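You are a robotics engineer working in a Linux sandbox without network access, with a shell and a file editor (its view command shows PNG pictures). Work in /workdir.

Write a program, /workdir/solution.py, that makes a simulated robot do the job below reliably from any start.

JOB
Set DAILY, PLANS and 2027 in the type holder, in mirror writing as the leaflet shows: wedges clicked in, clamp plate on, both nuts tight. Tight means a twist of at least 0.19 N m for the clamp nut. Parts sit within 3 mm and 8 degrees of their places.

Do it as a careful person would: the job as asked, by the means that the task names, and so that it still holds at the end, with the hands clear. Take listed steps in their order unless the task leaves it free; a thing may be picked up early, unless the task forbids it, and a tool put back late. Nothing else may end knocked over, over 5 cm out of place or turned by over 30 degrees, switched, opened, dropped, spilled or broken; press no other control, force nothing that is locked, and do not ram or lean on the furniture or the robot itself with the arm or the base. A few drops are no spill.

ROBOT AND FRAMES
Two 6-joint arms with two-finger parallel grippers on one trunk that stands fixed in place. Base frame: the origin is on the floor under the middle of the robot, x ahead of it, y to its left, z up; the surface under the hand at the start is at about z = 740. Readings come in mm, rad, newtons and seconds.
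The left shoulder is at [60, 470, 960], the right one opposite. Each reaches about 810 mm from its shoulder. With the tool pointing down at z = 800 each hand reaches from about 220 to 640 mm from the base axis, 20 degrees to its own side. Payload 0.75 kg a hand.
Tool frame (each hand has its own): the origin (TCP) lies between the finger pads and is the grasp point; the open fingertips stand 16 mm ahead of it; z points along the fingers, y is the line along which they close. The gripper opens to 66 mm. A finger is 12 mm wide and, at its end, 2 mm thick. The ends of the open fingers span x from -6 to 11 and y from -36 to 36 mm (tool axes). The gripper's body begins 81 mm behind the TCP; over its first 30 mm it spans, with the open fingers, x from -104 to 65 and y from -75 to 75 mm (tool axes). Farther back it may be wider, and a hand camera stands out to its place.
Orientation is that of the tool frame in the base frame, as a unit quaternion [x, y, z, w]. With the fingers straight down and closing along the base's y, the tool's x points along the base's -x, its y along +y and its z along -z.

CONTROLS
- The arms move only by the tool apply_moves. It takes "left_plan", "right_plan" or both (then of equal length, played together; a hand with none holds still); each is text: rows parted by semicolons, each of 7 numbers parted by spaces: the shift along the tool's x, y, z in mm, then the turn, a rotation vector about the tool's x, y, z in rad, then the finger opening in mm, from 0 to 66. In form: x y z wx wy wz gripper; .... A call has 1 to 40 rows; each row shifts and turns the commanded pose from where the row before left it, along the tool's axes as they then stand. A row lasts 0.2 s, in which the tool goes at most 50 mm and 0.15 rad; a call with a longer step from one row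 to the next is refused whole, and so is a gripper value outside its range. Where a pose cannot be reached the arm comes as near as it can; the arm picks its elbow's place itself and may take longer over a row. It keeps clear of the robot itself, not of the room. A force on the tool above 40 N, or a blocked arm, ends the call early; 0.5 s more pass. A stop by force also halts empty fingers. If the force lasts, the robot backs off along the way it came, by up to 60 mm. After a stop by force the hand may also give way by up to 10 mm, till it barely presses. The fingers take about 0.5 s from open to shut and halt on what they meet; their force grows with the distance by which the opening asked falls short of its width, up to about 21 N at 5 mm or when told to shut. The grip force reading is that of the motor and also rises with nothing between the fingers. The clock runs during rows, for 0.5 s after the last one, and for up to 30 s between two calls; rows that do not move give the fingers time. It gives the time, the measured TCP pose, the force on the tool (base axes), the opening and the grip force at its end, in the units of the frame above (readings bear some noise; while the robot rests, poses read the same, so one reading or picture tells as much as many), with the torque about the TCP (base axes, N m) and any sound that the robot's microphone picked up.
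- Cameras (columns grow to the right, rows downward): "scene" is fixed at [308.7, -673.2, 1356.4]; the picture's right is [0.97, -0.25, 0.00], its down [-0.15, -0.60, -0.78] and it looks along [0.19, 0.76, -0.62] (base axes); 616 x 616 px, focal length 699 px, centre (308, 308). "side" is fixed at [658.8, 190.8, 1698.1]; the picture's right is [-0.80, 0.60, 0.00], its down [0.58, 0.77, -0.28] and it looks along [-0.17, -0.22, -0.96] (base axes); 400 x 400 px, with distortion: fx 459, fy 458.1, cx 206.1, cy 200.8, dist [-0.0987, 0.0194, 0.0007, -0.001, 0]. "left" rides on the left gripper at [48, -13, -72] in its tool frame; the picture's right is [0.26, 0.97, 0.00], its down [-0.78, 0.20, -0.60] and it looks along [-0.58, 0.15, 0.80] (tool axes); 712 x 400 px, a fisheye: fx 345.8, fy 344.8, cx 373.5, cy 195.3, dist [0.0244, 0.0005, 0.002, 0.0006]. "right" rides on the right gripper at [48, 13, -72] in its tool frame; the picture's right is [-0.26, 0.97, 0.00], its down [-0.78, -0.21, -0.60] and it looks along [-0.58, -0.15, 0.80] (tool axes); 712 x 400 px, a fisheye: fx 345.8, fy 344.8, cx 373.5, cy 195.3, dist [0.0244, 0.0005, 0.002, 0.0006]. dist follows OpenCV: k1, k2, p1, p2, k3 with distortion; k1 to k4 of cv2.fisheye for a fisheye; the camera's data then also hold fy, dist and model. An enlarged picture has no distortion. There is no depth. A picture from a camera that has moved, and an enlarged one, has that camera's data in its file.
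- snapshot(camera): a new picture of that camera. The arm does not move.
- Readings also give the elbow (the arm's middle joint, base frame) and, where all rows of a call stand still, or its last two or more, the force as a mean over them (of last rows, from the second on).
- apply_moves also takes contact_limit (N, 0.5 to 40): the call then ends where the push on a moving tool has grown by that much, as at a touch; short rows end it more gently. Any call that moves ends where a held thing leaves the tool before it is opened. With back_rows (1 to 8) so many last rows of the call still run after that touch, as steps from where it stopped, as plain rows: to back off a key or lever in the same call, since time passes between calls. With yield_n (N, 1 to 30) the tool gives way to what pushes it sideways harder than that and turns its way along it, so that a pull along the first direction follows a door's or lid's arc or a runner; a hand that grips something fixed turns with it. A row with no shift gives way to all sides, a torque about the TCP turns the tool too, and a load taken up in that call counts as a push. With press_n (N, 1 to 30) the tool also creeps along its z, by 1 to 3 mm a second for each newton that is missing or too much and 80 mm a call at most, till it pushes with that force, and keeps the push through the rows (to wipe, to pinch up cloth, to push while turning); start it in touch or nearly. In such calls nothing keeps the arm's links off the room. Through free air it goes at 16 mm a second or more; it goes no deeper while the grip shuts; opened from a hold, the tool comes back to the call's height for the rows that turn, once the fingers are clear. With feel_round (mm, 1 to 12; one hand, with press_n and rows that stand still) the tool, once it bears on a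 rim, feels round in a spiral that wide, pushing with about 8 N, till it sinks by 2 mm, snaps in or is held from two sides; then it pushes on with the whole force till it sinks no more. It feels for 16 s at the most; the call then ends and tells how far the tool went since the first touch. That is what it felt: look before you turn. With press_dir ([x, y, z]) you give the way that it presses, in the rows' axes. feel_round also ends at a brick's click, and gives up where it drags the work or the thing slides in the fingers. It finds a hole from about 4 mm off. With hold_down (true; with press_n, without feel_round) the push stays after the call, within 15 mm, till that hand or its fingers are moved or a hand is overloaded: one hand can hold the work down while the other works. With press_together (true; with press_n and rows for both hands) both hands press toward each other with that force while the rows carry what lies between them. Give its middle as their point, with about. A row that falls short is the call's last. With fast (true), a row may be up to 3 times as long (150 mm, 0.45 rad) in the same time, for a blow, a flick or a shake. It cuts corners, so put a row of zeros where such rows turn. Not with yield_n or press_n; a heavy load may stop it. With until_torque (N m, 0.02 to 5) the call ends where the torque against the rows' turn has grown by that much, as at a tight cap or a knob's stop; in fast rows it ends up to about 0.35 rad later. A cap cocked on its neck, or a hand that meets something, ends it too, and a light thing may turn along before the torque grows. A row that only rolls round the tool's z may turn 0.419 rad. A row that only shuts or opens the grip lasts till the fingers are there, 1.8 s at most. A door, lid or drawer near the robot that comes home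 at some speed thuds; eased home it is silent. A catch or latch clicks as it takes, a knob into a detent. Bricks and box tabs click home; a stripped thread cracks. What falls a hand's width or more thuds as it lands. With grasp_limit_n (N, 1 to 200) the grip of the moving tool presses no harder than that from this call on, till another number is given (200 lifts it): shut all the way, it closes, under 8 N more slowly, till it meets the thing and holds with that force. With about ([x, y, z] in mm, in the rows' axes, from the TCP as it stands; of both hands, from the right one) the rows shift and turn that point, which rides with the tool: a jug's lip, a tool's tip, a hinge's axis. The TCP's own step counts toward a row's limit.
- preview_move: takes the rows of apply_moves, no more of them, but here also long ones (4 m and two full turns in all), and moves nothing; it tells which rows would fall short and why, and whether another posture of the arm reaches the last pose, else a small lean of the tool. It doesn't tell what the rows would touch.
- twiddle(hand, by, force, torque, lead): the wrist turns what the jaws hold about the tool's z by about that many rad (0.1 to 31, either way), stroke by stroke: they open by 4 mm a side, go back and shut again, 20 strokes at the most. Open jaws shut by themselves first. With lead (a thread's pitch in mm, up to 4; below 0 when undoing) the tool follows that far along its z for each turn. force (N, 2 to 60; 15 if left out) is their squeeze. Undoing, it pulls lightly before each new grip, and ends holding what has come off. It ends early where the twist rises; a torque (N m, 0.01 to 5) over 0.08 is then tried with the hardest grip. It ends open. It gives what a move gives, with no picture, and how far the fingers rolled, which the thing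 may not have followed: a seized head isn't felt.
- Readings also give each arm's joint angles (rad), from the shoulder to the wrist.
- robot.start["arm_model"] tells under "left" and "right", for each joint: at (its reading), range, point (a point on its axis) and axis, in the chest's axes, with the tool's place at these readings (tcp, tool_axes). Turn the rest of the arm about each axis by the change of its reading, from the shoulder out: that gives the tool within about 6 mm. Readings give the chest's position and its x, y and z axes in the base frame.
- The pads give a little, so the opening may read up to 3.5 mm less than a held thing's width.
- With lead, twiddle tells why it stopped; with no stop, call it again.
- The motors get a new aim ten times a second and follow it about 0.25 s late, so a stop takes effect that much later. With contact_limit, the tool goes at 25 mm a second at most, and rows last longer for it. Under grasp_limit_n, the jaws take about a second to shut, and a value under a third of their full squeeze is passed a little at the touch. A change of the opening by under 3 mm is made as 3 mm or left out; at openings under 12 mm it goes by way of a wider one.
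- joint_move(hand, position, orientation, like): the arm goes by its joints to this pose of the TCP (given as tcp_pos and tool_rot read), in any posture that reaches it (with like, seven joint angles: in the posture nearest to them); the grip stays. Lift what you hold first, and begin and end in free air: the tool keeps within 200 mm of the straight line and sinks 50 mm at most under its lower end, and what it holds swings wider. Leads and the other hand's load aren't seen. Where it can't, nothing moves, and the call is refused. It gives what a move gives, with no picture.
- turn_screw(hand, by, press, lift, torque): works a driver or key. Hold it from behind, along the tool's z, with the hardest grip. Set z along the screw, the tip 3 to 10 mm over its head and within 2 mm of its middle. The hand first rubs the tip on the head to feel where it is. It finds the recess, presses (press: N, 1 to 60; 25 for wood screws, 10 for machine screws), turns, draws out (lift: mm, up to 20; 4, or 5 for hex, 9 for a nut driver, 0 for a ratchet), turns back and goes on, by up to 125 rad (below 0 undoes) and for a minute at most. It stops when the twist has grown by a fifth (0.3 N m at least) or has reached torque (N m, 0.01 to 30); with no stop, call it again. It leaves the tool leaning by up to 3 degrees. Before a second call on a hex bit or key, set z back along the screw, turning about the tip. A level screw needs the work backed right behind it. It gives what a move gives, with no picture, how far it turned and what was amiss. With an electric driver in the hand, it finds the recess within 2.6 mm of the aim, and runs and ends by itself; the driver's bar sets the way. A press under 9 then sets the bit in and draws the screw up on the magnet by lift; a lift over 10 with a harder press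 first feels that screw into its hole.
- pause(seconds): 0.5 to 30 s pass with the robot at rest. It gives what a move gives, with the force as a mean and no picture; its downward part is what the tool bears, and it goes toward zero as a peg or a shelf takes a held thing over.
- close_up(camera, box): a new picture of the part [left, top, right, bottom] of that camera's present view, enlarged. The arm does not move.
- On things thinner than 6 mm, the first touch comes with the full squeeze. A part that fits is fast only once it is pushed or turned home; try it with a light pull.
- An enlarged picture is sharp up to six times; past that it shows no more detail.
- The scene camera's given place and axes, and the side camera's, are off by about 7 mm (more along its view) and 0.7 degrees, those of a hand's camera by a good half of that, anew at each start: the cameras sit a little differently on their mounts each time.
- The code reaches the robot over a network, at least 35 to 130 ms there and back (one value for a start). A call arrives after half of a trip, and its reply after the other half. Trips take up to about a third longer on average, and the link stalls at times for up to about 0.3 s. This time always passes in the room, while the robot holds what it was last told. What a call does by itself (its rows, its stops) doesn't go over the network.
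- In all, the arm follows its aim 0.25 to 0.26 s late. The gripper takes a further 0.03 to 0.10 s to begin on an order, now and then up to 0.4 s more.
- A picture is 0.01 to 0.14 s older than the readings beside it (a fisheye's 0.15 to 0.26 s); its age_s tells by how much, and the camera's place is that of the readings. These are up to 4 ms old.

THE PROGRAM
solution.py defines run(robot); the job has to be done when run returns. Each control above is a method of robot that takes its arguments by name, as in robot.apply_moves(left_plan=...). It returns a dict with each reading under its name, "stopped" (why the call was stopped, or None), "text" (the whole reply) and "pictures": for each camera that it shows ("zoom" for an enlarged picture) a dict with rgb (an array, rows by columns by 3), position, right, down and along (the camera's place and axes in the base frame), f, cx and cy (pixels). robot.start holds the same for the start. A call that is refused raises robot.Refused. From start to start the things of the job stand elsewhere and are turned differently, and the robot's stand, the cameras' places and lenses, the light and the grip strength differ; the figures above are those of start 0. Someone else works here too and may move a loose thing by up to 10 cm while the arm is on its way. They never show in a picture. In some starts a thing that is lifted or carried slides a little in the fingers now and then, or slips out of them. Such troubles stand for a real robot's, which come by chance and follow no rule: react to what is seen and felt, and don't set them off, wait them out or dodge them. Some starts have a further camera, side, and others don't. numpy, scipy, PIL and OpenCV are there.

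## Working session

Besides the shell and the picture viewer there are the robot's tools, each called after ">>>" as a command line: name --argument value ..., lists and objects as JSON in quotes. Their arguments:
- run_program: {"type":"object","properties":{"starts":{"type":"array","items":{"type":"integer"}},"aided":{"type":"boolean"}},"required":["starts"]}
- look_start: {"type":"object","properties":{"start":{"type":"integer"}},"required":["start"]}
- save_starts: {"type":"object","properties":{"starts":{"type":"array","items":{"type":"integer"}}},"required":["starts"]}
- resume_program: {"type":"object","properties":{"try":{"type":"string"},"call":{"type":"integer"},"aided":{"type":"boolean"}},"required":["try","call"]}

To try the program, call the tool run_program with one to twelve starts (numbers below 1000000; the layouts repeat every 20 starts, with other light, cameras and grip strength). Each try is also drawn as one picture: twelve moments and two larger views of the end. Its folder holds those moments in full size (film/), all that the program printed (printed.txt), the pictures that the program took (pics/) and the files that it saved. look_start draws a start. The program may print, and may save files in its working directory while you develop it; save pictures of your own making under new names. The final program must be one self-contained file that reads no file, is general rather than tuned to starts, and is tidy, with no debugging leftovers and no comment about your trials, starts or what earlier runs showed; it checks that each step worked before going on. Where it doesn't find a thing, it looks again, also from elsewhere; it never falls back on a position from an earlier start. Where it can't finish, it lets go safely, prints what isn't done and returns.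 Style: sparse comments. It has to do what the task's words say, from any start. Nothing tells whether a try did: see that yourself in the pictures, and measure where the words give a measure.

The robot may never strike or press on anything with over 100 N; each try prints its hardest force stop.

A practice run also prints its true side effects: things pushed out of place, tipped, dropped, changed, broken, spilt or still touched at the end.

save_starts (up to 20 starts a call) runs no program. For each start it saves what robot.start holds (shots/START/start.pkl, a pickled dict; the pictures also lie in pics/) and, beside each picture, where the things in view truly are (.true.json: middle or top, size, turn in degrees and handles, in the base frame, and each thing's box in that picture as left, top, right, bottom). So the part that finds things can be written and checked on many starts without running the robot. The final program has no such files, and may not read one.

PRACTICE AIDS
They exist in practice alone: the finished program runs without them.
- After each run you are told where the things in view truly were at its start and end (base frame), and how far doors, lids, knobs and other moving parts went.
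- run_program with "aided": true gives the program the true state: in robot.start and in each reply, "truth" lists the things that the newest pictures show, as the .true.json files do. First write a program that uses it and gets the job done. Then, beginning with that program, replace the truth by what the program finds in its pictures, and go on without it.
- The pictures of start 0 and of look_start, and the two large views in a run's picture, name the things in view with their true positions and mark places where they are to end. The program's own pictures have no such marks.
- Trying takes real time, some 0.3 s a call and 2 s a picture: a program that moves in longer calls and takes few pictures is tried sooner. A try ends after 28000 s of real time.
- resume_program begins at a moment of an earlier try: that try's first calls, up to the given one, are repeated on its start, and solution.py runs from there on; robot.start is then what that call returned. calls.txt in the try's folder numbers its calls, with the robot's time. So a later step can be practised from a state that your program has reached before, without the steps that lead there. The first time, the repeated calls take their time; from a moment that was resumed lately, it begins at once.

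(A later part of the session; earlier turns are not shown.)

```bash
cd /workdir && wc -l src/*.py && cat src/a_geom.py
```

```text
  116 src/a_geom.py
  327 src/b_vision.py
  255 src/c_arm.py
  656 src/d_job.py
 1354 total
"""Sets DAILY / PLANS / 2027 in the type holder, wedges the rows, fits the clamp plate and tightens its nuts.

Everything is measured in the holder's frame (mm): origin on the mat under its middle, x toward the far
row, y toward the closed end of the channels, z up. The hand cameras tell each arm where it truly is.
"""
import cv2
import numpy as np
from numpy.lib.stride_tricks import sliding_window_view
from scipy import ndimage as ndi
from scipy.linalg import block_diag
from scipy.optimize import least_squares
from scipy.spatial.transform import Rotation

ROWS = ((45.0, 'DAILY'), (0.0, 'PLANS'), (-45.0, '2027'))
FLOOR, STOP, RAIL, BED, STUD_TOP = 12.0, 18.0, 20.0, 28.0, 41.0
CHANNEL, Y_END, Y_STOP = 13.2, 80.4, -43.6
HALF_SIZE = (68.6, 92.6)
STUDS = ((-44.0, -70.7), (44.0, -70.7))
TIP = 16.0
WORKSPACE = (470.0, 0.0, 749.0)

# Outlines of the mirrored type faces, in tenths of a millimetre.
GLYPHS = {
    'D': '-94 -81 93 -82 97 -76 97 -4 82 45 57 67 20 79 -28 77 -66 60 -84 41 -94 11 / -61 -36 -61 -3 -55 16 '
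         '-41 30 -22 38 30 36 53 20 63 1 64 -38 60 -43 -55 -44',
    'A': '-94 -81 92 -24 97 -17 97 21 -78 79 -92 80 -95 47 -50 34 -44 22 -45 -26 -53 -33 -95 -47 / -14 -17 -10'
         ' 23 42 9 56 1 -8 -21',
    'I': '-93 -24 -83 -25 93 -24 97 -20 97 16 93 20 -92 20',
    'L': '-95 70 -92 -72 96 -70 95 -29 -58 -28 -61 -23 -61 71',
    'Y': '-95 -17 -18 -21 84 -79 95 -80 96 -42 33 -11 22 1 96 42 97 77 90 79 -19 17 -93 17',
    'P': '-94 -77 -58 -81 96 -79 95 26 82 58 70 71 53 77 18 79 -8 66 -31 25 -29 -23 -32 -35 -95 -38 / 2 -36 1 '
         '5 6 25 20 36 42 39 52 35 63 21 65 -32 58 -36',
    'N': '-94 -80 92 -82 97 -77 97 -35 -11 24 -38 42 92 44 97 48 97 77 -92 79 -95 38 -90 28 31 -36 38 -43 32 '
         '-46 -92 -46',
    'S': '-81 -58 -55 -79 -45 -80 -40 -75 -35 -42 -48 -36 -56 -27 -64 -6 -64 16 -53 39 -35 41 -17 22 -4 -38 10'
         ' -61 29 -71 52 -72 76 -62 91 -40 97 -12 97 21 91 50 70 71 52 75 46 71 45 38 61 28 68 13 65 -20 56 '
         '-31 38 -30 27 -16 14 43 -4 72 -27 81 -51 81 -67 75 -86 53 -95 25 -91 -35',
    '2': '-94 -65 -68 -66 -48 -56 -19 -30 17 14 34 24 55 23 66 11 63 -15 40 -27 43 -62 52 -64 66 -59 89 -38 97'
         ' -15 97 17 90 41 67 61 24 61 4 50 -20 26 -29 10 -60 -16 -63 -13 -61 65 -93 65',
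    '0': '-95 -13 -79 -46 -53 -61 -31 -66 36 -66 65 -57 85 -42 96 -17 95 22 75 49 46 60 -32 61 -72 47 -86 33 '
         '-95 12 / -64 5 -56 15 -41 21 15 24 51 19 65 8 68 -2 64 -13 51 -24 -10 -29 -45 -25 -55 -20 -63 -11',
    '7': '-94 -38 -63 -39 -30 -30 16 -7 53 20 61 21 64 16 64 -65 92 -69 97 -65 97 63 67 65 28 40 -33 10 -55 4 '
         '-92 1',
    'E': '-92 -78 96 -77 97 70 64 70 62 -35 25 -36 21 -32 20 62 8 65 -14 61 -14 -32 -18 -36 -56 -36 -61 -30 '
         '-60 76 -91 79 -95 75',
    'K': '-94 -80 95 -81 96 -41 25 -43 19 -37 97 33 97 68 89 70 52 39 23 7 10 5 -9 24 -21 27 -25 35 -58 55 -87'
         ' 80 -96 79 -96 38 -10 -22 -11 -28 -27 -41 -92 -41 -96 -48',
}


class Failed(Exception):
    pass


def rotm(v):
    return Rotation.from_rotvec(np.asarray(v, float)).as_matrix()


def rotv(R):
    return Rotation.from_matrix(R).as_rotvec()


def pose(R, p):
    T = np.eye(4)
    T[:3, :3], T[:3, 3] = R, p
    return T


def shift(x=0.0, y=0.0, z=0.0):
    return pose(np.eye(3), [x, y, z])


def flat(x, y, z=0.0, yaw=0.0):
    return pose(rotm([0, 0, yaw]), [x, y, z])


def twist(d):
    return pose(rotm(d[3:]), d[:3])


def untwist(T):
    return np.r_[T[:3, 3], rotv(T[:3, :3])]


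def inv(T):
    return pose(T[:3, :3].T, -T[:3, :3].T @ T[:3, 3])


def apply(T, X):
    return np.asarray(X, float) @ T[:3, :3].T + T[:3, 3]


def yaw_of(T):
    return np.arctan2(T[1, 0] - T[0, 1], T[0, 0] + T[1, 1])


def heading_of(tool):
    return yaw_of(tool * [1, -1, -1, 1])


def wrap(angle, period=2 * np.pi):
    return (angle + period / 2) % period - period / 2


def spread(*sigmas):
    return np.diag(np.square(np.array(sigmas, float)))


def leaning(heading, lean):
    """Tool axes for fingers that lean from straight down toward a heading (degrees), camera on the upper side."""
    down = np.diag([1.0, -1.0, -1.0])
    return rotm([0, 0, np.radians(heading)]) @ rotm([0, -np.radians(lean), 0]) @ down


def tips_at(point, R):
    return pose(R, np.asarray(point, float) - TIP * R[:, 2])
```

```bash
cd /workdir && cat src/c_arm.py
```

```text
JOINTS = [0, 1, 3, 4, 5, 6]
SUBSETS = [np.array([k >> j & 1 for j in range(6)], bool) for k in range(1, 64)]
SCATTER = np.array([1.5, 2.0, 4.0, 3.0, 3.0, 3.0]) * 1e-3
LEARNING = np.array([0.5, 0.6, 0.3, 0.25, 0.25, 0.2])
STIFFNESS = np.array([43, 265, 227, 10.4, 37, 10.4])
STRAIGHT_ELBOW = 0.197
LOCAL_ERROR = spread(1.5, 1.5, 1.5, 0.008, 0.008, 0.008)
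MIDDLE = [173, 0, 573, 400]
FINGERTIPS = np.array([0, 0, TIP])


class Interrupted(Failed):
    pass


class Arm:
    """One arm: its kinematics, an estimate of where its hand truly is, and moves that allow for its friction."""

    def __init__(self, robot, side):
        self.robot, self.side, self.sign = robot, side, 1 if side == 'right' else -1
        model, chest = robot.start['arm_model'][side], np.array(robot.start['chest position'])
        self.at, self.limits = np.array(model['at'])[JOINTS], np.array(model['range'])[JOINTS]
        self.points, self.axes = np.array(model['point'])[JOINTS] + chest, np.array(model['axis'])[JOINTS]
        self.axes /= np.linalg.norm(self.axes, axis=1, keepdims=True)
        self.home = pose(Rotation.from_matrix(np.transpose(model['tool_axes'])).as_matrix(), model['tcp'] + chest)
        self.snaps = 0
        self.read(robot.start)
        self.command, self.asked = self.chain(self.q), min(self.opening, 66)
        self.mount = inv(self.command) @ stated_pose(robot.start['pictures'][side])
        # How far a joint's command has to lead it when it rises and when it falls.
        self.rising, self.falling = np.array([[6, -7, -2, 6, 2, 5], [-6, -38, -20, -2, -3, -5]]) * 1e-3
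        self.way = np.ones(6)
        # Joint offsets, the holder's place and yaw in the base frame, and a local error of the tool.
        self.state = np.r_[np.zeros(6), WORKSPACE, np.zeros(7)]
        self.cov = block_diag(spread(0.008, 0.008, 0.012, 0.03, 0.025, 0.04), spread(10, 10, 4, 0.03), LOCAL_ERROR)
        self.last_look = self.command
        self.part, self.held, self.calibrated = None, None, False

    def read(self, reply):
        self.reply, self.opening = reply, reply[self.side + '_opening']
        self.snaps += 'snap' in reply.get('text', '').partition('heard')[2]
        q = np.array(reply[self.side + '_joint angles'])[JOINTS]
        T, J = self.chain(q, True)
        self.q = q + J[:3].T @ np.linalg.solve(J[:3] @ J[:3].T + 1e3 * np.eye(3), reply[self.side + '_tcp_pos'] - T[:3, 3])

    def chain(self, q, jacobian=False):
        T, axes, points = np.eye(4), [], []
        for axis, point, R in zip(self.axes, self.points, rotm(self.axes * (q - self.at)[:, None])):
            axes.append(T[:3, :3] @ axis)
            points.append(apply(T, point))
            T = T @ pose(R, point - R @ point)
        T = T @ self.home
        return (T, np.vstack([np.cross(axes, T[:3, 3] - points).T, np.transpose(axes)])) if jacobian else T

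    def inverse(self, T, q):
        q, weight = np.array(q), np.array([1, 1, 1, 200, 200, 200.0])
        for _ in range(40):
            now, J = self.chain(q, True)
            error, J = weight * np.r_[T[:3, 3] - now[:3, 3], rotv(T[:3, :3] @ now[:3, :3].T)], J * weight[:, None]
            if np.abs(error).max() < 0.005:
                break
            step = np.linalg.solve(J.T @ J + 4 * np.eye(6), J.T @ error)
            q += step * min(1, 0.3 / np.abs(step).max())
            q[2] = max(q[2], STRAIGHT_ELBOW + 0.02)
        return q

    def tool_at(self, q, state=None):
        state = self.state if state is None else state
        return inv(flat(*state[6:10])) @ self.chain(q + state[:6]) @ twist(state[10:])

    @property
    def tool(self):
        return self.tool_at(self.q)

    def solve(self, goal, near=None):
        T, offsets = flat(*self.state[6:10]) @ goal @ inv(twist(self.state[10:])), self.state[:6]
        if near is not None:
            return self.inverse(T, near + offsets) - offsets
        x, y = (T[:3, 3] - 200 * T[:3, 2] - self.points[0])[:2]
        waist, roll = self.axes[0, 2] * (np.arctan2(y, x) + np.array([0, np.pi - heading_of(T)]))
        q = self.inverse(T, [waist, 0.6, 1.2, 0, 1.2, roll]) - offsets
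        return np.r_[q[:5], wrap(q[5])]

    def room(self, goal):
        """How far the arm is from being stretched, from a joint's limit and from a straight wrist (rad)."""
        q = self.solve(goal)
        if np.abs(untwist(inv(goal) @ self.tool_at(q))).max() > 0.1:
            return -1.0
        limit = np.minimum(q - self.limits[:, 0], self.limits[:, 1] - q).min()
        return min(q[2] - STRAIGHT_ELBOW, 3 * limit + 0.25, q[4] + 0.2)

    def send(self, commands, **options):
        rows = []
        for T in commands:
            whole = untwist(inv(self.command) @ T)
            n = int(max(np.linalg.norm(whole[:3]) / 49, np.linalg.norm(whole[3:]) / 0.148)) + 1
            for k in range(n):
                row = np.round(untwist(inv(self.command) @ T) / (n - k), 5)
                self.command = self.command @ twist(row)
                rows.append(' '.join('%.5f' % v for v in row) + ' %.1f' % self.asked)
        for k in range(0, len(rows), 40):
            self.read(self.robot.apply_moves(**{self.side + '_plan': '; '.join(rows[k:k + 40])}, **options))
            if self.reply['stopped'] or 'out of reach' in self.reply['text']:
                self.command = self.chain(self.at_ease())
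                raise Interrupted(self.reply['stopped'] or 'a pose was out of reach')

    def load(self, q):
        """Sag and friction of the two joints at the shoulder grow with the hand's distance from it."""
        lever = np.linalg.norm((self.chain(q)[:3, 3] - self.points[0])[:2]) / 600
        return np.array([lever, lever, 1, 1, 1, 1])

    def at_ease(self):
        return self.q + (self.rising + self.falling) / 2 * self.load(self.q)

    def anchor(self):
        """Makes the commanded pose known exactly, by one absolute move on the spot."""
        q = self.at_ease()
        self.command = self.chain(q)
        orientation = Rotation.from_matrix(self.command[:3, :3]).as_quat()
        self.read(self.robot.joint_move(hand=self.side, position=self.command[:3, 3].tolist(),
                                        orientation=orientation.tolist(), like=np.insert(q, 2, 0).tolist()))

    def follow(self, path, still=0, push=None):
        """Plays joint angles as rows. Against something, push gives the joints' further leads at the end;
        in free air, what is left of the error corrects the usual leads."""
        if (np.abs(path - self.limits.mean(1)) > np.ptp(self.limits, axis=1) / 2).any():
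            raise Failed('a pose is out of reach')
        band = (self.rising - self.falling) / 4
        lead = (self.inverse(self.command, self.q) - self.q) / self.load(self.q)
        lead = np.clip(lead, self.falling + band, self.rising - band)
        commands, before, moved = [], self.q, np.zeros(6, bool)
        for k, q in enumerate(path, 1):
            moving = np.abs(q - before) > 2e-5
            self.way = np.where(moving, np.sign(q - before), self.way)
            lead = np.where(moving, np.where(self.way > 0, self.rising, self.falling), lead)
            commands.append(self.chain(q + lead * self.load(q) + (0 if push is None else push * k / len(path))))
            before, moved = q, moved | moving
        self.send(commands + commands[-1:] * still)
        if push is None:
            change = moved * np.clip(LEARNING * (path[-1] - self.q), -0.008, 0.008)
            self.rising = self.rising + change * (self.way > 0)
            self.falling = self.falling + change * (self.way < 0)
            crossed = np.maximum(self.falling + 0.003 - self.rising, 0)
            self.rising, self.falling = self.rising + crossed * (self.way < 0), self.falling - crossed * (self.way > 0)

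    def line(self, q, goal, pace):
        """Joint angles that take the TCP along a straight line while the wrist's joints turn evenly."""
        start, change = self.tool_at(q)[:3, 3], self.solve(goal) - q
        way = goal[:3, 3] - start
        n = int(max(np.linalg.norm(way) / pace, np.abs(change).max() / 0.1)) + 3
        shares = [s * s * (3 - 2 * s) for s in np.arange(1, n + 1) / n]
        return [self.solve(pose(self.tool_at(q + s * change)[:3, :3], start + s * way), q + s * change) for s in shares]

    def go(self, *goals, pace=22.0):
        path = [self.q]
        for goal in goals:
            path += self.line(path[-1], goal, pace)
        self.follow(path[1:], 1)

    def miss(self, goal, point, q=None):
        now = self.tool if q is None else self.tool_at(q)
        return np.r_[apply(goal, point) - apply(now, point), np.degrees(rotv(goal[:3, :3] @ now[:3, :3].T))]

    def leads_for(self, force, point):
        T, J = self.chain(self.q + self.state[:6], True)
        force = rotm([0, 0, self.state[9]]) @ force
        return J.T @ np.r_[force, np.cross(T[:3, :3] @ point, force)] / 1000 / STIFFNESS

    def step(self, goal, point, tolerance, force=None):
        """A short move by those joints that are worth moving; tolerance is in mm and degrees at the point.
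        A move that is to touch something names the force (N) that the point adds."""
        exact = self.solve(goal, self.q)
        J = np.stack([self.miss(goal, point, exact + 1e-3 * e) for e in np.eye(6)], 1) * 1e3 / np.c_[tolerance]
        options = []
        for subset in SUBSETS:
            q = self.q.copy()
            q[subset] = exact[subset] - np.linalg.lstsq(J[:, subset], J[:, ~subset] @ (q - exact)[~subset], None)[0]
            scatter = subset * SCATTER * np.where((q - self.q) * self.way < 0, 1.6, 1)
            options.append((np.square(J @ (q - exact)).sum() + np.square(J * scatter).sum(), q))
        change = min(options, key=lambda option: option[0])[1] - self.q
        n = int(np.clip(max(np.abs(change).max() / 0.016, np.linalg.norm(force or 0) / 4), 2, 7)) + 1
        self.follow([self.q + change * k / n for k in range(1, n + 1)], 0, force and self.leads_for(force, point))

    def settle(self, goal, point, tolerance, tries=5):
        for _ in range(tries):
            if (np.abs(self.miss(goal, point)) <= tolerance).all():
                break
            self.step(goal, point, tolerance)
        return np.abs(self.miss(goal, point) / tolerance).max()

    def grip(self, opening):
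        self.asked = opening
        self.send([self.command] * 2)

    def roll(self, angle, pace, opening=None, still=0, **options):
        """Rolls the hand about its own axis, after any change of the grip. Returns why the call was stopped, if it was."""
        n, before, changing = int(abs(angle) / pace) + 1, self.q[5], opening is not None
        self.asked = opening if changing else self.asked
        rows = ['0 0 0 0 0 %.5f %.1f' % (a, self.asked) for a in [0] * 2 * changing + [angle / n] * n + [0] * still]
        self.read(self.robot.apply_moves(**{self.side + '_plan': '; '.join(rows)}, **options))
        if self.reply['stopped']:
            angle = np.sign(angle) * abs(self.q[5] - before)
        self.command = self.command @ flat(0, 0, 0, angle)
        return self.reply['stopped'] or ''

    def lean_on(self, force):
        """Adds a force (N) at the fingertips to the command, against something that is fixed."""
        self.send([self.chain(self.inverse(self.command, self.q) + self.leads_for(force, FINGERTIPS))])

    @property
    def torque(self):
        """What the wrist's motor puts into a roll, its own friction included (N m)."""
        return -self.chain(self.q)[:3, 2] @ self.reply[self.side + '_moment']

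    def look(self, box=None):
        reply = self.robot.close_up(camera=self.side, box=box) if box else self.robot.snapshot(camera=self.side)
        picture, now = reply['pictures']['zoom' if box else self.side], self.chain(self.q)
        moved = untwist(inv(self.last_look) @ now)
        kept = np.exp(-0.03 - np.linalg.norm(moved[:3]) / 150 - np.linalg.norm(moved[3:]) / 0.6)
        scale = np.r_[np.ones(10), np.full(6, kept)]
        self.state, self.cov, self.last_look = self.state * scale, self.cov * np.outer(scale, scale), now
        self.cov[6:, 6:] += block_diag(spread(0.3, 0.3, 0, 0.002), (1 - kept ** 2) * LOCAL_ERROR)
        view = View(picture, self.tool @ self.mount)
        view.cover_fingers(self.tool, self.opening)
        return view

    def register(self, view, outlines):
        """Corrects the estimate of the hand's pose by outlines of known place; False if they don't fit the view."""
        steps = np.diag(np.sqrt(np.diag(self.cov))) * 0.01
        J = np.stack([untwist(self.tool @ inv(self.tool_at(self.q, self.state + s))) / s.sum() for s in steps], 1)
        expected = J @ self.cov @ J.T
        per_mm = view.picture['f'] / view.camera[2, 3]
        fits = [view.fit(outlines, np.eye(4), 4 * expected, int(per_mm * mm) + 2)
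                for mm in ((4, 10) if np.trace(expected[:2, :2]) < 30 else (10, 18))]
        T, cov, count, share = max(fits, key=lambda fit: fit[2])
        if count < 40 or share < 0.4:
            return False
        gain = self.cov @ J.T @ np.linalg.inv(expected + 6 * cov + spread(0.15, 0.15, 0.3, 0.006, 0.006, 0.002))
        self.state = self.state + gain @ untwist(T)
        self.cov = (np.eye(16) - gain @ J) @ self.cov
        view.camera = self.tool @ self.mount
        return True

    def calibrate(self, view):
        """Finds the camera's true place on the hand from the two fingertips against a bright ground."""
        self.mount = inv(self.chain(self.q)) @ stated_pose(view.picture)
        view.camera = self.tool @ self.mount
        tips = np.array([(6, side * (self.opening / 2 + 0.2), TIP) for side in (-1, 1)])
        found = [view.fingertip(self.tool @ shift(*tip), side) for side, tip in zip((-1, 1), tips)]
        fit = least_squares(lambda d: (view.pixels(tips - d, self.tool) - found).ravel(), np.zeros(3))
        if np.abs(fit.fun).max() > 5 or np.linalg.norm(fit.x) > 20:
            return False
        self.mount, self.calibrated = shift(*fit.x) @ self.mount, True
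        view.camera = self.tool @ self.mount
        return True
```

```bash
cd /workdir && sed -n 1,330p src/d_job.py
```

```text
TYPE = [KINDS[name] for name in GLYPHS]
FAMILIES = (TYPE, [KINDS['wedge']], [KINDS['nut']], [KINDS['plate']])
TRAVEL_HEIGHT = 92.0
FINE = np.array([0.8, 0.8, 1.2, 1.5, 1.0, 1.0])
FAIR = np.array([1.5, 1.5, 2.5, 2.0, 2.0, 2.0])
TOUCH = (0, 0, 0)
PLATE_PLACE = flat(0, -56.7, BED, -np.pi / 2)
NUT_SEAT, THREAD = BED + 4, 38.0
SEARCH = np.vstack([np.zeros((2, 2)), circle(0, 0, 1.2, 6), circle(0, 0, 2.3, 9)])
BACK_OF_MAT = 198.0
NEEDED = [name for _, text in ROWS for name in text] + ['wedge'] * 3 + ['plate'] + ['nut'] * 2


class Part:
    def __init__(self, kind, T):
        self.kind, self.pose, self.landmark = kind, T, None
        self.fitted, self.secured, self.turned = False, False, 0.0

    @property
    def xy(self):
        return self.pose[:2, 3]

    @property
    def on_holder(self):
        return (np.abs(self.xy) < HALF_SIZE).all()


def grasp(heading, lean, ahead, height, at=(0, 0)):
    """A tool pose in a part's frame, with the fingertips at a height and a little ahead of a point."""
    a = np.radians(heading)
    return tips_at([at[0] + ahead * np.cos(a), at[1] + ahead * np.sin(a), height], leaning(heading, lean))


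def usual_grasp(kind, heading, lean):
    ahead, height, at = {'wedge': (1.5, 9.5, (0, 0)), 'nut': (2, 4.5, (0, 0)), 'plate': (3.5, 9, KNOB)}.get(kind.name, (3, 18, (0, 0)))
    return grasp(heading, lean, ahead, height, at)


def gripped_width(kind, local):
    return 14.0 if kind.name == 'plate' else kind.size[np.abs(local[:2, 1]).argmax()]


def hand_points(opening):
    """Points on the fingers and on the front of the gripper's body, in the tool's frame."""
    edges = [((x, y, TIP), (far_x, far_y, -45)) for x, far_x in ((6, 22), (0, 0), (-6, -32)) for y, far_y in ((0, 0), (2, 25))]
    edges += [((x, 25, -45), (x, 62, -52)) for x in (-20, 0, 22)]
    finger = np.vstack([np.linspace(a, b, 9) for a, b in edges]) + [0, opening / 2, 0]
    body = raised(np.moveaxis(np.mgrid[-104:66:13, -75:76:15], 0, -1).reshape(-1, 2), -81.0)
    return np.vstack([finger, finger * [1, -1, 1], body])


class Job:
    def __init__(self, robot):
        self.robot = robot
        self.right, self.left = Arm(robot, 'right'), Arm(robot, 'left')
        self.parts, self.rows = [], [[] for _ in ROWS]

    def other(self, arm):
        return self.left if arm is self.right else self.right

    # Getting about and seeing

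    def viewpoint(self, arm, x, y, z):
        return tips_at([x, y, z], leaning(90 * arm.sign, 33))

    def travel(self, arm, goal):
        """Up, across and down to a pose of the tool."""
        now = arm.tool
        height = max(TRAVEL_HEIGHT, min(now[2, 3], goal[2, 3]))
        arm.go(*[shift(z=height - T[2, 3]) @ T for T in (now, goal) if T[2, 3] < height - 3], goal)

    def approach(self, arm, goal, opening):
        """As travel, but directly where the hand is close by already."""
        arm.asked = opening
        if np.linalg.norm((arm.tool - goal)[:2, 3]) < 30:
            arm.go(goal)
        else:
            self.travel(arm, goal)

    def park(self, arm):
        goal = self.viewpoint(arm, -70, -290 * arm.sign, 140)
        if np.linalg.norm(arm.tool[:3, 3] - goal[:3, 3]) > 40:
            self.travel(arm, goal)
            arm.anchor()

    def look(self, arm, box=None):
        view = arm.look(box)
        for part in self.parts:
            if part.fitted:
                view.cover(part.kind.corners(1.5), part.pose, FITTED)
        if arm.part:
            view.cover(arm.part.kind.corners(3), arm.tool @ arm.held, HELD)
        return view

    def register(self, arm, view):
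        return arm.register(view, [HOLDER] + [part.landmark for part in self.parts if part.landmark])

    def check(self, arm):
        """Takes the hand's pose from the holder, and that of what it holds from the same picture."""
        view = self.look(arm)
        known = self.register(arm, view)
        if arm.part:
            kind = arm.part.kind
            turn = 0.03 if kind.period > 1 else 0.001
            T, alike = view.locate(kind, arm.tool @ arm.held, spread(2, 2, 1.5, 0.03, 0.02, turn), 6)
            if alike < kind.enough:
                raise Failed('%s is not in the hand as it was taken' % kind.name)
            arm.held = inv(arm.tool) @ T
        if not known:
            raise Failed('the holder is not where it was')
        return view

    def take_bearings(self, arm):
        self.park(self.other(arm))
        arm.asked = 66
        if arm.calibrated:
            self.travel(arm, self.viewpoint(arm, 0, -15 * arm.sign, 110))
            if self.register(arm, self.look(arm)):
                return
        for x, y in ((-10, -30), (-40, 40), (-30, -110), (50, -80), (-100, 0)):
            arm.asked = 66
            self.travel(arm, self.viewpoint(arm, x, y * arm.sign, 170))
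            found, before = arm.look().find_holder([x, y * arm.sign]), arm.state.copy()
            if found is None:
                continue
            holder = flat(*arm.state[6:10]) @ found
            arm.state[6:10] = *holder[:3, 3], yaw_of(holder)
            arm.cov[6:10, 6:10] += spread(8, 8, 0, 0.03) * arm.calibrated
            arm.asked = 44
            for x in (0, 12, -12):
                arm.go(self.viewpoint(arm, x, -15 * arm.sign, 100))
                if arm.calibrated or arm.calibrate(arm.look([243, 20, 503, 280])):
                    if self.register(arm, self.look(arm)):
                        return
            arm.state = before
        raise Failed('the type holder was not found')

    def note(self, view, centre, half, base):
        """Lists the loose parts that a view shows on the mat or, given a base height, on the holder."""
        for family in FAMILIES:
            for kind, T, _ in view.detect(family, centre, half, base):
                part = Part(kind, flat(*T[:2, 3], T[2, 3] if base else 0, yaw_of(T)))
                near = [p for p in self.parts if np.linalg.norm(p.xy - part.xy) < (25 if p.fitted else 15)]
                known = any(p.fitted and p.kind is kind for p in near)
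                if part.on_holder == bool(base) and T[0, 3] < BACK_OF_MAT and not known:
                    self.parts = [p for p in self.parts if p.fitted or p not in near] + [part]

    def missing(self):
        names = [part.kind.name for part in self.parts]
        return [name for name in sorted(set(NEEDED)) if names.count(name) < NEEDED.count(name)]

    def survey(self, arm, spots):
        self.park(self.other(arm))
        arm.asked = 66
        for x, y in spots:
            self.travel(arm, self.viewpoint(arm, x, -y * arm.sign, 150))
            self.note(arm.look(MIDDLE), [x, -y * arm.sign], 150, 0.0 if y > 60 else FLOOR + 4)

    def take_stock(self):
        """Finds the holder and all loose parts afresh, looking farther afield for any that are missing."""
        self.parts = [part for part in self.parts if part.fitted]
        for arm in (self.left, self.right):
            self.take_bearings(arm)
            self.survey(arm, ((-12, 190), (-12, 285), (115, 215)))
        for spots in (((0, 30), (80, 90), (-100, 70)), ((-100, 210), (-90, 340), (20, 380), (115, 330))):
            for arm in (self.right, self.left):
                if self.missing():
                    self.survey(arm, spots)
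        if self.missing():
            raise Failed('%s not found' % ', '.join(self.missing()))

    def measure(self, view, part):
        """Where a fitted part lies, or None if it isn't seen at its place and height."""
        T, alike = view.locate(part.kind, part.pose, spread(2, 2, 0.01, 0.01, 0.01, 0.04), 8)
        rise = view.refine(part.kind, T, spread(2, 2, 4, 0.01, 0.01, 0.04))[0][2, 3] - T[2, 3]
        return T if alike > part.kind.enough and abs(rise) < 4.5 else None

    # Taking and letting go

    def clearance(self, tool, opening, ignore):
        """By how much the hand stays above the mat, the holder, the leaflet and the parts."""
        X = apply(tool, hand_points(opening))
        ground = np.maximum(0, 2.5 * (X[:, 0] - BACK_OF_MAT))
        boxes = [(p.pose, p.kind.size[:2] / 2, p.pose[2, 3] + max(p.kind.top, 16)) for p in self.parts if p is not ignore]
        boxes += [(flat(*(a + b)[:2] / 2), (b - a)[:2] / 2, b[2]) for a, b in HOLDER.bars]
        for T, half, top in boxes + [(flat(*stud), np.array([3, 3]), STUD_TOP) for stud in STUDS]:
            ground = np.maximum(ground, top * (np.abs(apply(inv(T), X)[:, :2]) < half + 2).all(1))
        return (X[:, 2] - ground).min()

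    def opening_for(self, arm, part, T, local):
        """The widest useful opening with which a grasp of the part at T is reached without touching anything."""
        width = gripped_width(part.kind, local)
        if arm.room(T @ local) > 0.42:
            return next((width + gap for gap in (21, 15, 10) if self.clearance(T @ local, width + gap, part) > 0.5), None)

    def fetch(self, name, options):
        """Chooses a loose part and the first arm and grasp that reach it; if none does, it is moved to a better place."""
        parts = sorted((p for p in self.parts if p.kind.name == name and not p.fitted), key=lambda p: p.xy[1])
        parts = [p for p in parts if p.on_holder] or parts
        for _ in range(4):
            for part in parts:
                part.pose = flat(*part.pose[:3, 3], wrap(yaw_of(part.pose), part.kind.period))
                for arm, local in options(part):
                    if self.opening_for(arm, part, part.pose, local):
                        return arm, part, local
            self.relocate(parts[0])
        raise Failed('%s lies where it cannot be taken' % name)

    def free_place(self, arm, part, held):
        """A clear spot on the mat where the arm can put the part down, as nearly square to the holder as may be."""
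        spots = [(x, -y * arm.sign) for x in range(-45, 125, 15) for y in range(145, 335, 15)]
        spots.sort(key=lambda xy: np.linalg.norm(np.subtract(xy, [0, -220 * arm.sign])))
        reach = np.linalg.norm(part.kind.size[:2]) / 2
        for gap in (20, 10):
            clear = [xy for xy in spots if all(
                np.linalg.norm(np.maximum(np.abs(apply(inv(p.pose), [*xy, 0])[:2]) - p.kind.size[:2] / 2, 0)) > reach + gap
                for p in self.parts if p is not part) and abs(xy[1]) > HALF_SIZE[1] + reach + gap]
            for yaw in np.radians(sorted(range(-180, 180, 30), key=abs)):
                for T in (flat(*xy, 0, yaw) for xy in clear[::max(1, len(clear) // 12)]):
                    if self.opening_for(arm, part, T, inv(held)):
                        return T

    def put_down(self, arm):
        part = arm.part
        T = self.free_place(arm, part, arm.held)
        if T is None:
            raise Failed('there is no place to put %s down' % part.kind.name)
        goal = T @ inv(arm.held)
        self.travel(arm, shift(z=36) @ goal)
        arm.settle(shift(z=14) @ goal, FINGERTIPS, FAIR, 2)
        for z in (4, -1):
            arm.step(shift(z=z) @ goal, FINGERTIPS, FAIR, TOUCH)
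        self.release(arm, T, arm.opening + 12, 40)
        part.fitted = False

    def relocate(self, part):
        options = []
        for arm in (self.right, self.left):
            for local in (usual_grasp(part.kind, heading, lean) for heading in (0, 90, 180, 270) for lean in (28, 14, 0)):
                if self.opening_for(arm, part, part.pose, local):
                    T = self.free_place(arm, part, inv(local))
                    if T is not None:
                        turn = abs(wrap(yaw_of(T), part.kind.period))
                        options.append((turn - 0.2 * min(arm.room(part.pose @ local), 1), len(options), arm, local))
        if not options:
            raise Failed('%s is out of reach' % part.kind.name)
        arm, local = min(options)[2:]
        self.pick(arm, part, local)
        self.put_down(arm)

    def free_hands(self):
        for arm in (self.right, self.left):
            if arm.opening < 5:
                arm.part = None
            if arm.tool[2, 3] < TRAVEL_HEIGHT - 10:
                if not arm.part and 5 < arm.opening < 32:
                    arm.grip(arm.opening + 10)
                arm.go(shift(z=TRAVEL_HEIGHT - arm.tool[2, 3]) @ arm.tool, pace=10)
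            arm.anchor()
            if arm.part:
                self.put_down(arm)

    def recover(self):
        self.free_hands()
        self.rows = [[part for part in row if part.fitted] for row in self.rows]
        self.take_stock()

    def pick(self, arm, part, local):
        kind, width = part.kind, gripped_width(part.kind, local)
        self.park(self.other(arm))
        arm.asked = 36 if part.fitted else self.opening_for(arm, part, part.pose, local)
        self.travel(arm, shift(z=max(32, 50 - apply(local, FINGERTIPS)[2])) @ part.pose @ local)
        view = self.check(arm) if part.fitted else self.look(arm)
        turn = 0.05 if kind.period > 1 else 0.001
        T, alike = view.locate(kind, part.pose, spread(3, 3, 5, 0.01, 0.01, turn), 8 if part.fitted else 20)
        if alike < (kind.enough if part.fitted else kind.plain):
            raise Failed('%s is not where it was' % kind.name)
        part.pose = flat(*T[:2, 3], FLOOR if part.fitted else T[2, 3], yaw_of(T))
        goal = part.pose @ local
        arm.settle(shift(z=20) @ goal, FINGERTIPS, FAIR * 1.3, 3)
        arm.step(shift(z=3) @ goal, FINGERTIPS, FAIR)
        arm.settle(goal, FINGERTIPS, np.array([1.4, 1.4, 1.5 if kind in TYPE else 1.2, 2, 2, 2]), 4)
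        held = inv(arm.tool) @ part.pose
        arm.grip(0)
        if not width - 4.5 < arm.opening < width + 1.5:
            raise Failed('no grip on %s' % kind.name)
        if kind.name not in ('nut', 'plate'):
            axis = np.abs(held[1, :2]).argmax()
            across = held[:3, axis] * np.sign(held[1, axis])
            held[:3, :3] = rotm(np.cross(across, [0, 1, 0])) @ held[:3, :3]
        middle = apply(held, [*(KNOB if kind.name == 'plate' else (0, 0)), apply(local, FINGERTIPS)[2]])
        arm.part, arm.held, part.fitted, part.landmark = part, shift(y=-middle[1]) @ held, False, None

    def release(self, arm, T, opening, rise=35):
        part = arm.part
        arm.grip(opening)
        arm.part, part.pose, part.fitted = None, T, True
        arm.go(shift(z=rise) @ arm.tool, pace=10)

    # The channels

    def lower_into_channel(self, arm, x, y, nudge=0.0):
        """Dips one edge of the held part into the channel, brings it to the rail and levels the part there.
        With a nudge, the part comes down that far short of y and first finds what stands ahead of it."""
        def tilted(dx, dy, z):
            return shift(x - CHANNEL + dx, y + dy, z) @ twist([0, 0, 0, 0, -0.12, 0]) @ shift(x=12.5) @ inv(arm.held)

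        def edge():
            return apply(arm.held, [-12.5, 0, 0])
        self.travel(arm, tilted(3.5, -nudge, 56))
        self.check(arm)
        arm.settle(tilted(3.5, -nudge, 49), edge(), FAIR * [1.3, 1.3, 2, 1, 1, 1], 3)
        ahead, force = (1.0, (0, 0.5, 0)) if nudge else (0, TOUCH)
        for _ in range(3):
            arm.settle(tilted(3.5, -nudge, 27), edge(), FAIR, 2)
            self.check(arm)
            arm.settle(tilted(3.5, -nudge, 23.5), edge(), FINE * [1.5, 2, 1.4, 1.5, 1.5, 1.2], 4)
            if nudge:
                arm.step(tilted(3.5, ahead, 23.5), edge(), FAIR, force)
            arm.step(tilted(3, ahead, 16.5), edge(), FAIR, force)
            arm.step(tilted(-1, ahead, 16), edge(), FAIR, force)
            arm.step(flat(x - 1.5, y + ahead, FLOOR) @ inv(arm.held), edge(), FINE, (*force[:2], -2))
            if (arm.tool @ arm.held)[2, 3] < FLOOR + 4.5:
                return
            arm.step(shift(z=8) @ arm.tool, edge(), FAIR, TOUCH)
        raise Failed('%s did not go into its channel' % arm.part.kind.name)

    def place_of(self, index, k):
        widths = [KINDS[name].size[1] for name in ROWS[index][1][::-1]]
        return Y_END - sum(widths[:k]) - widths[k] / 2
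```

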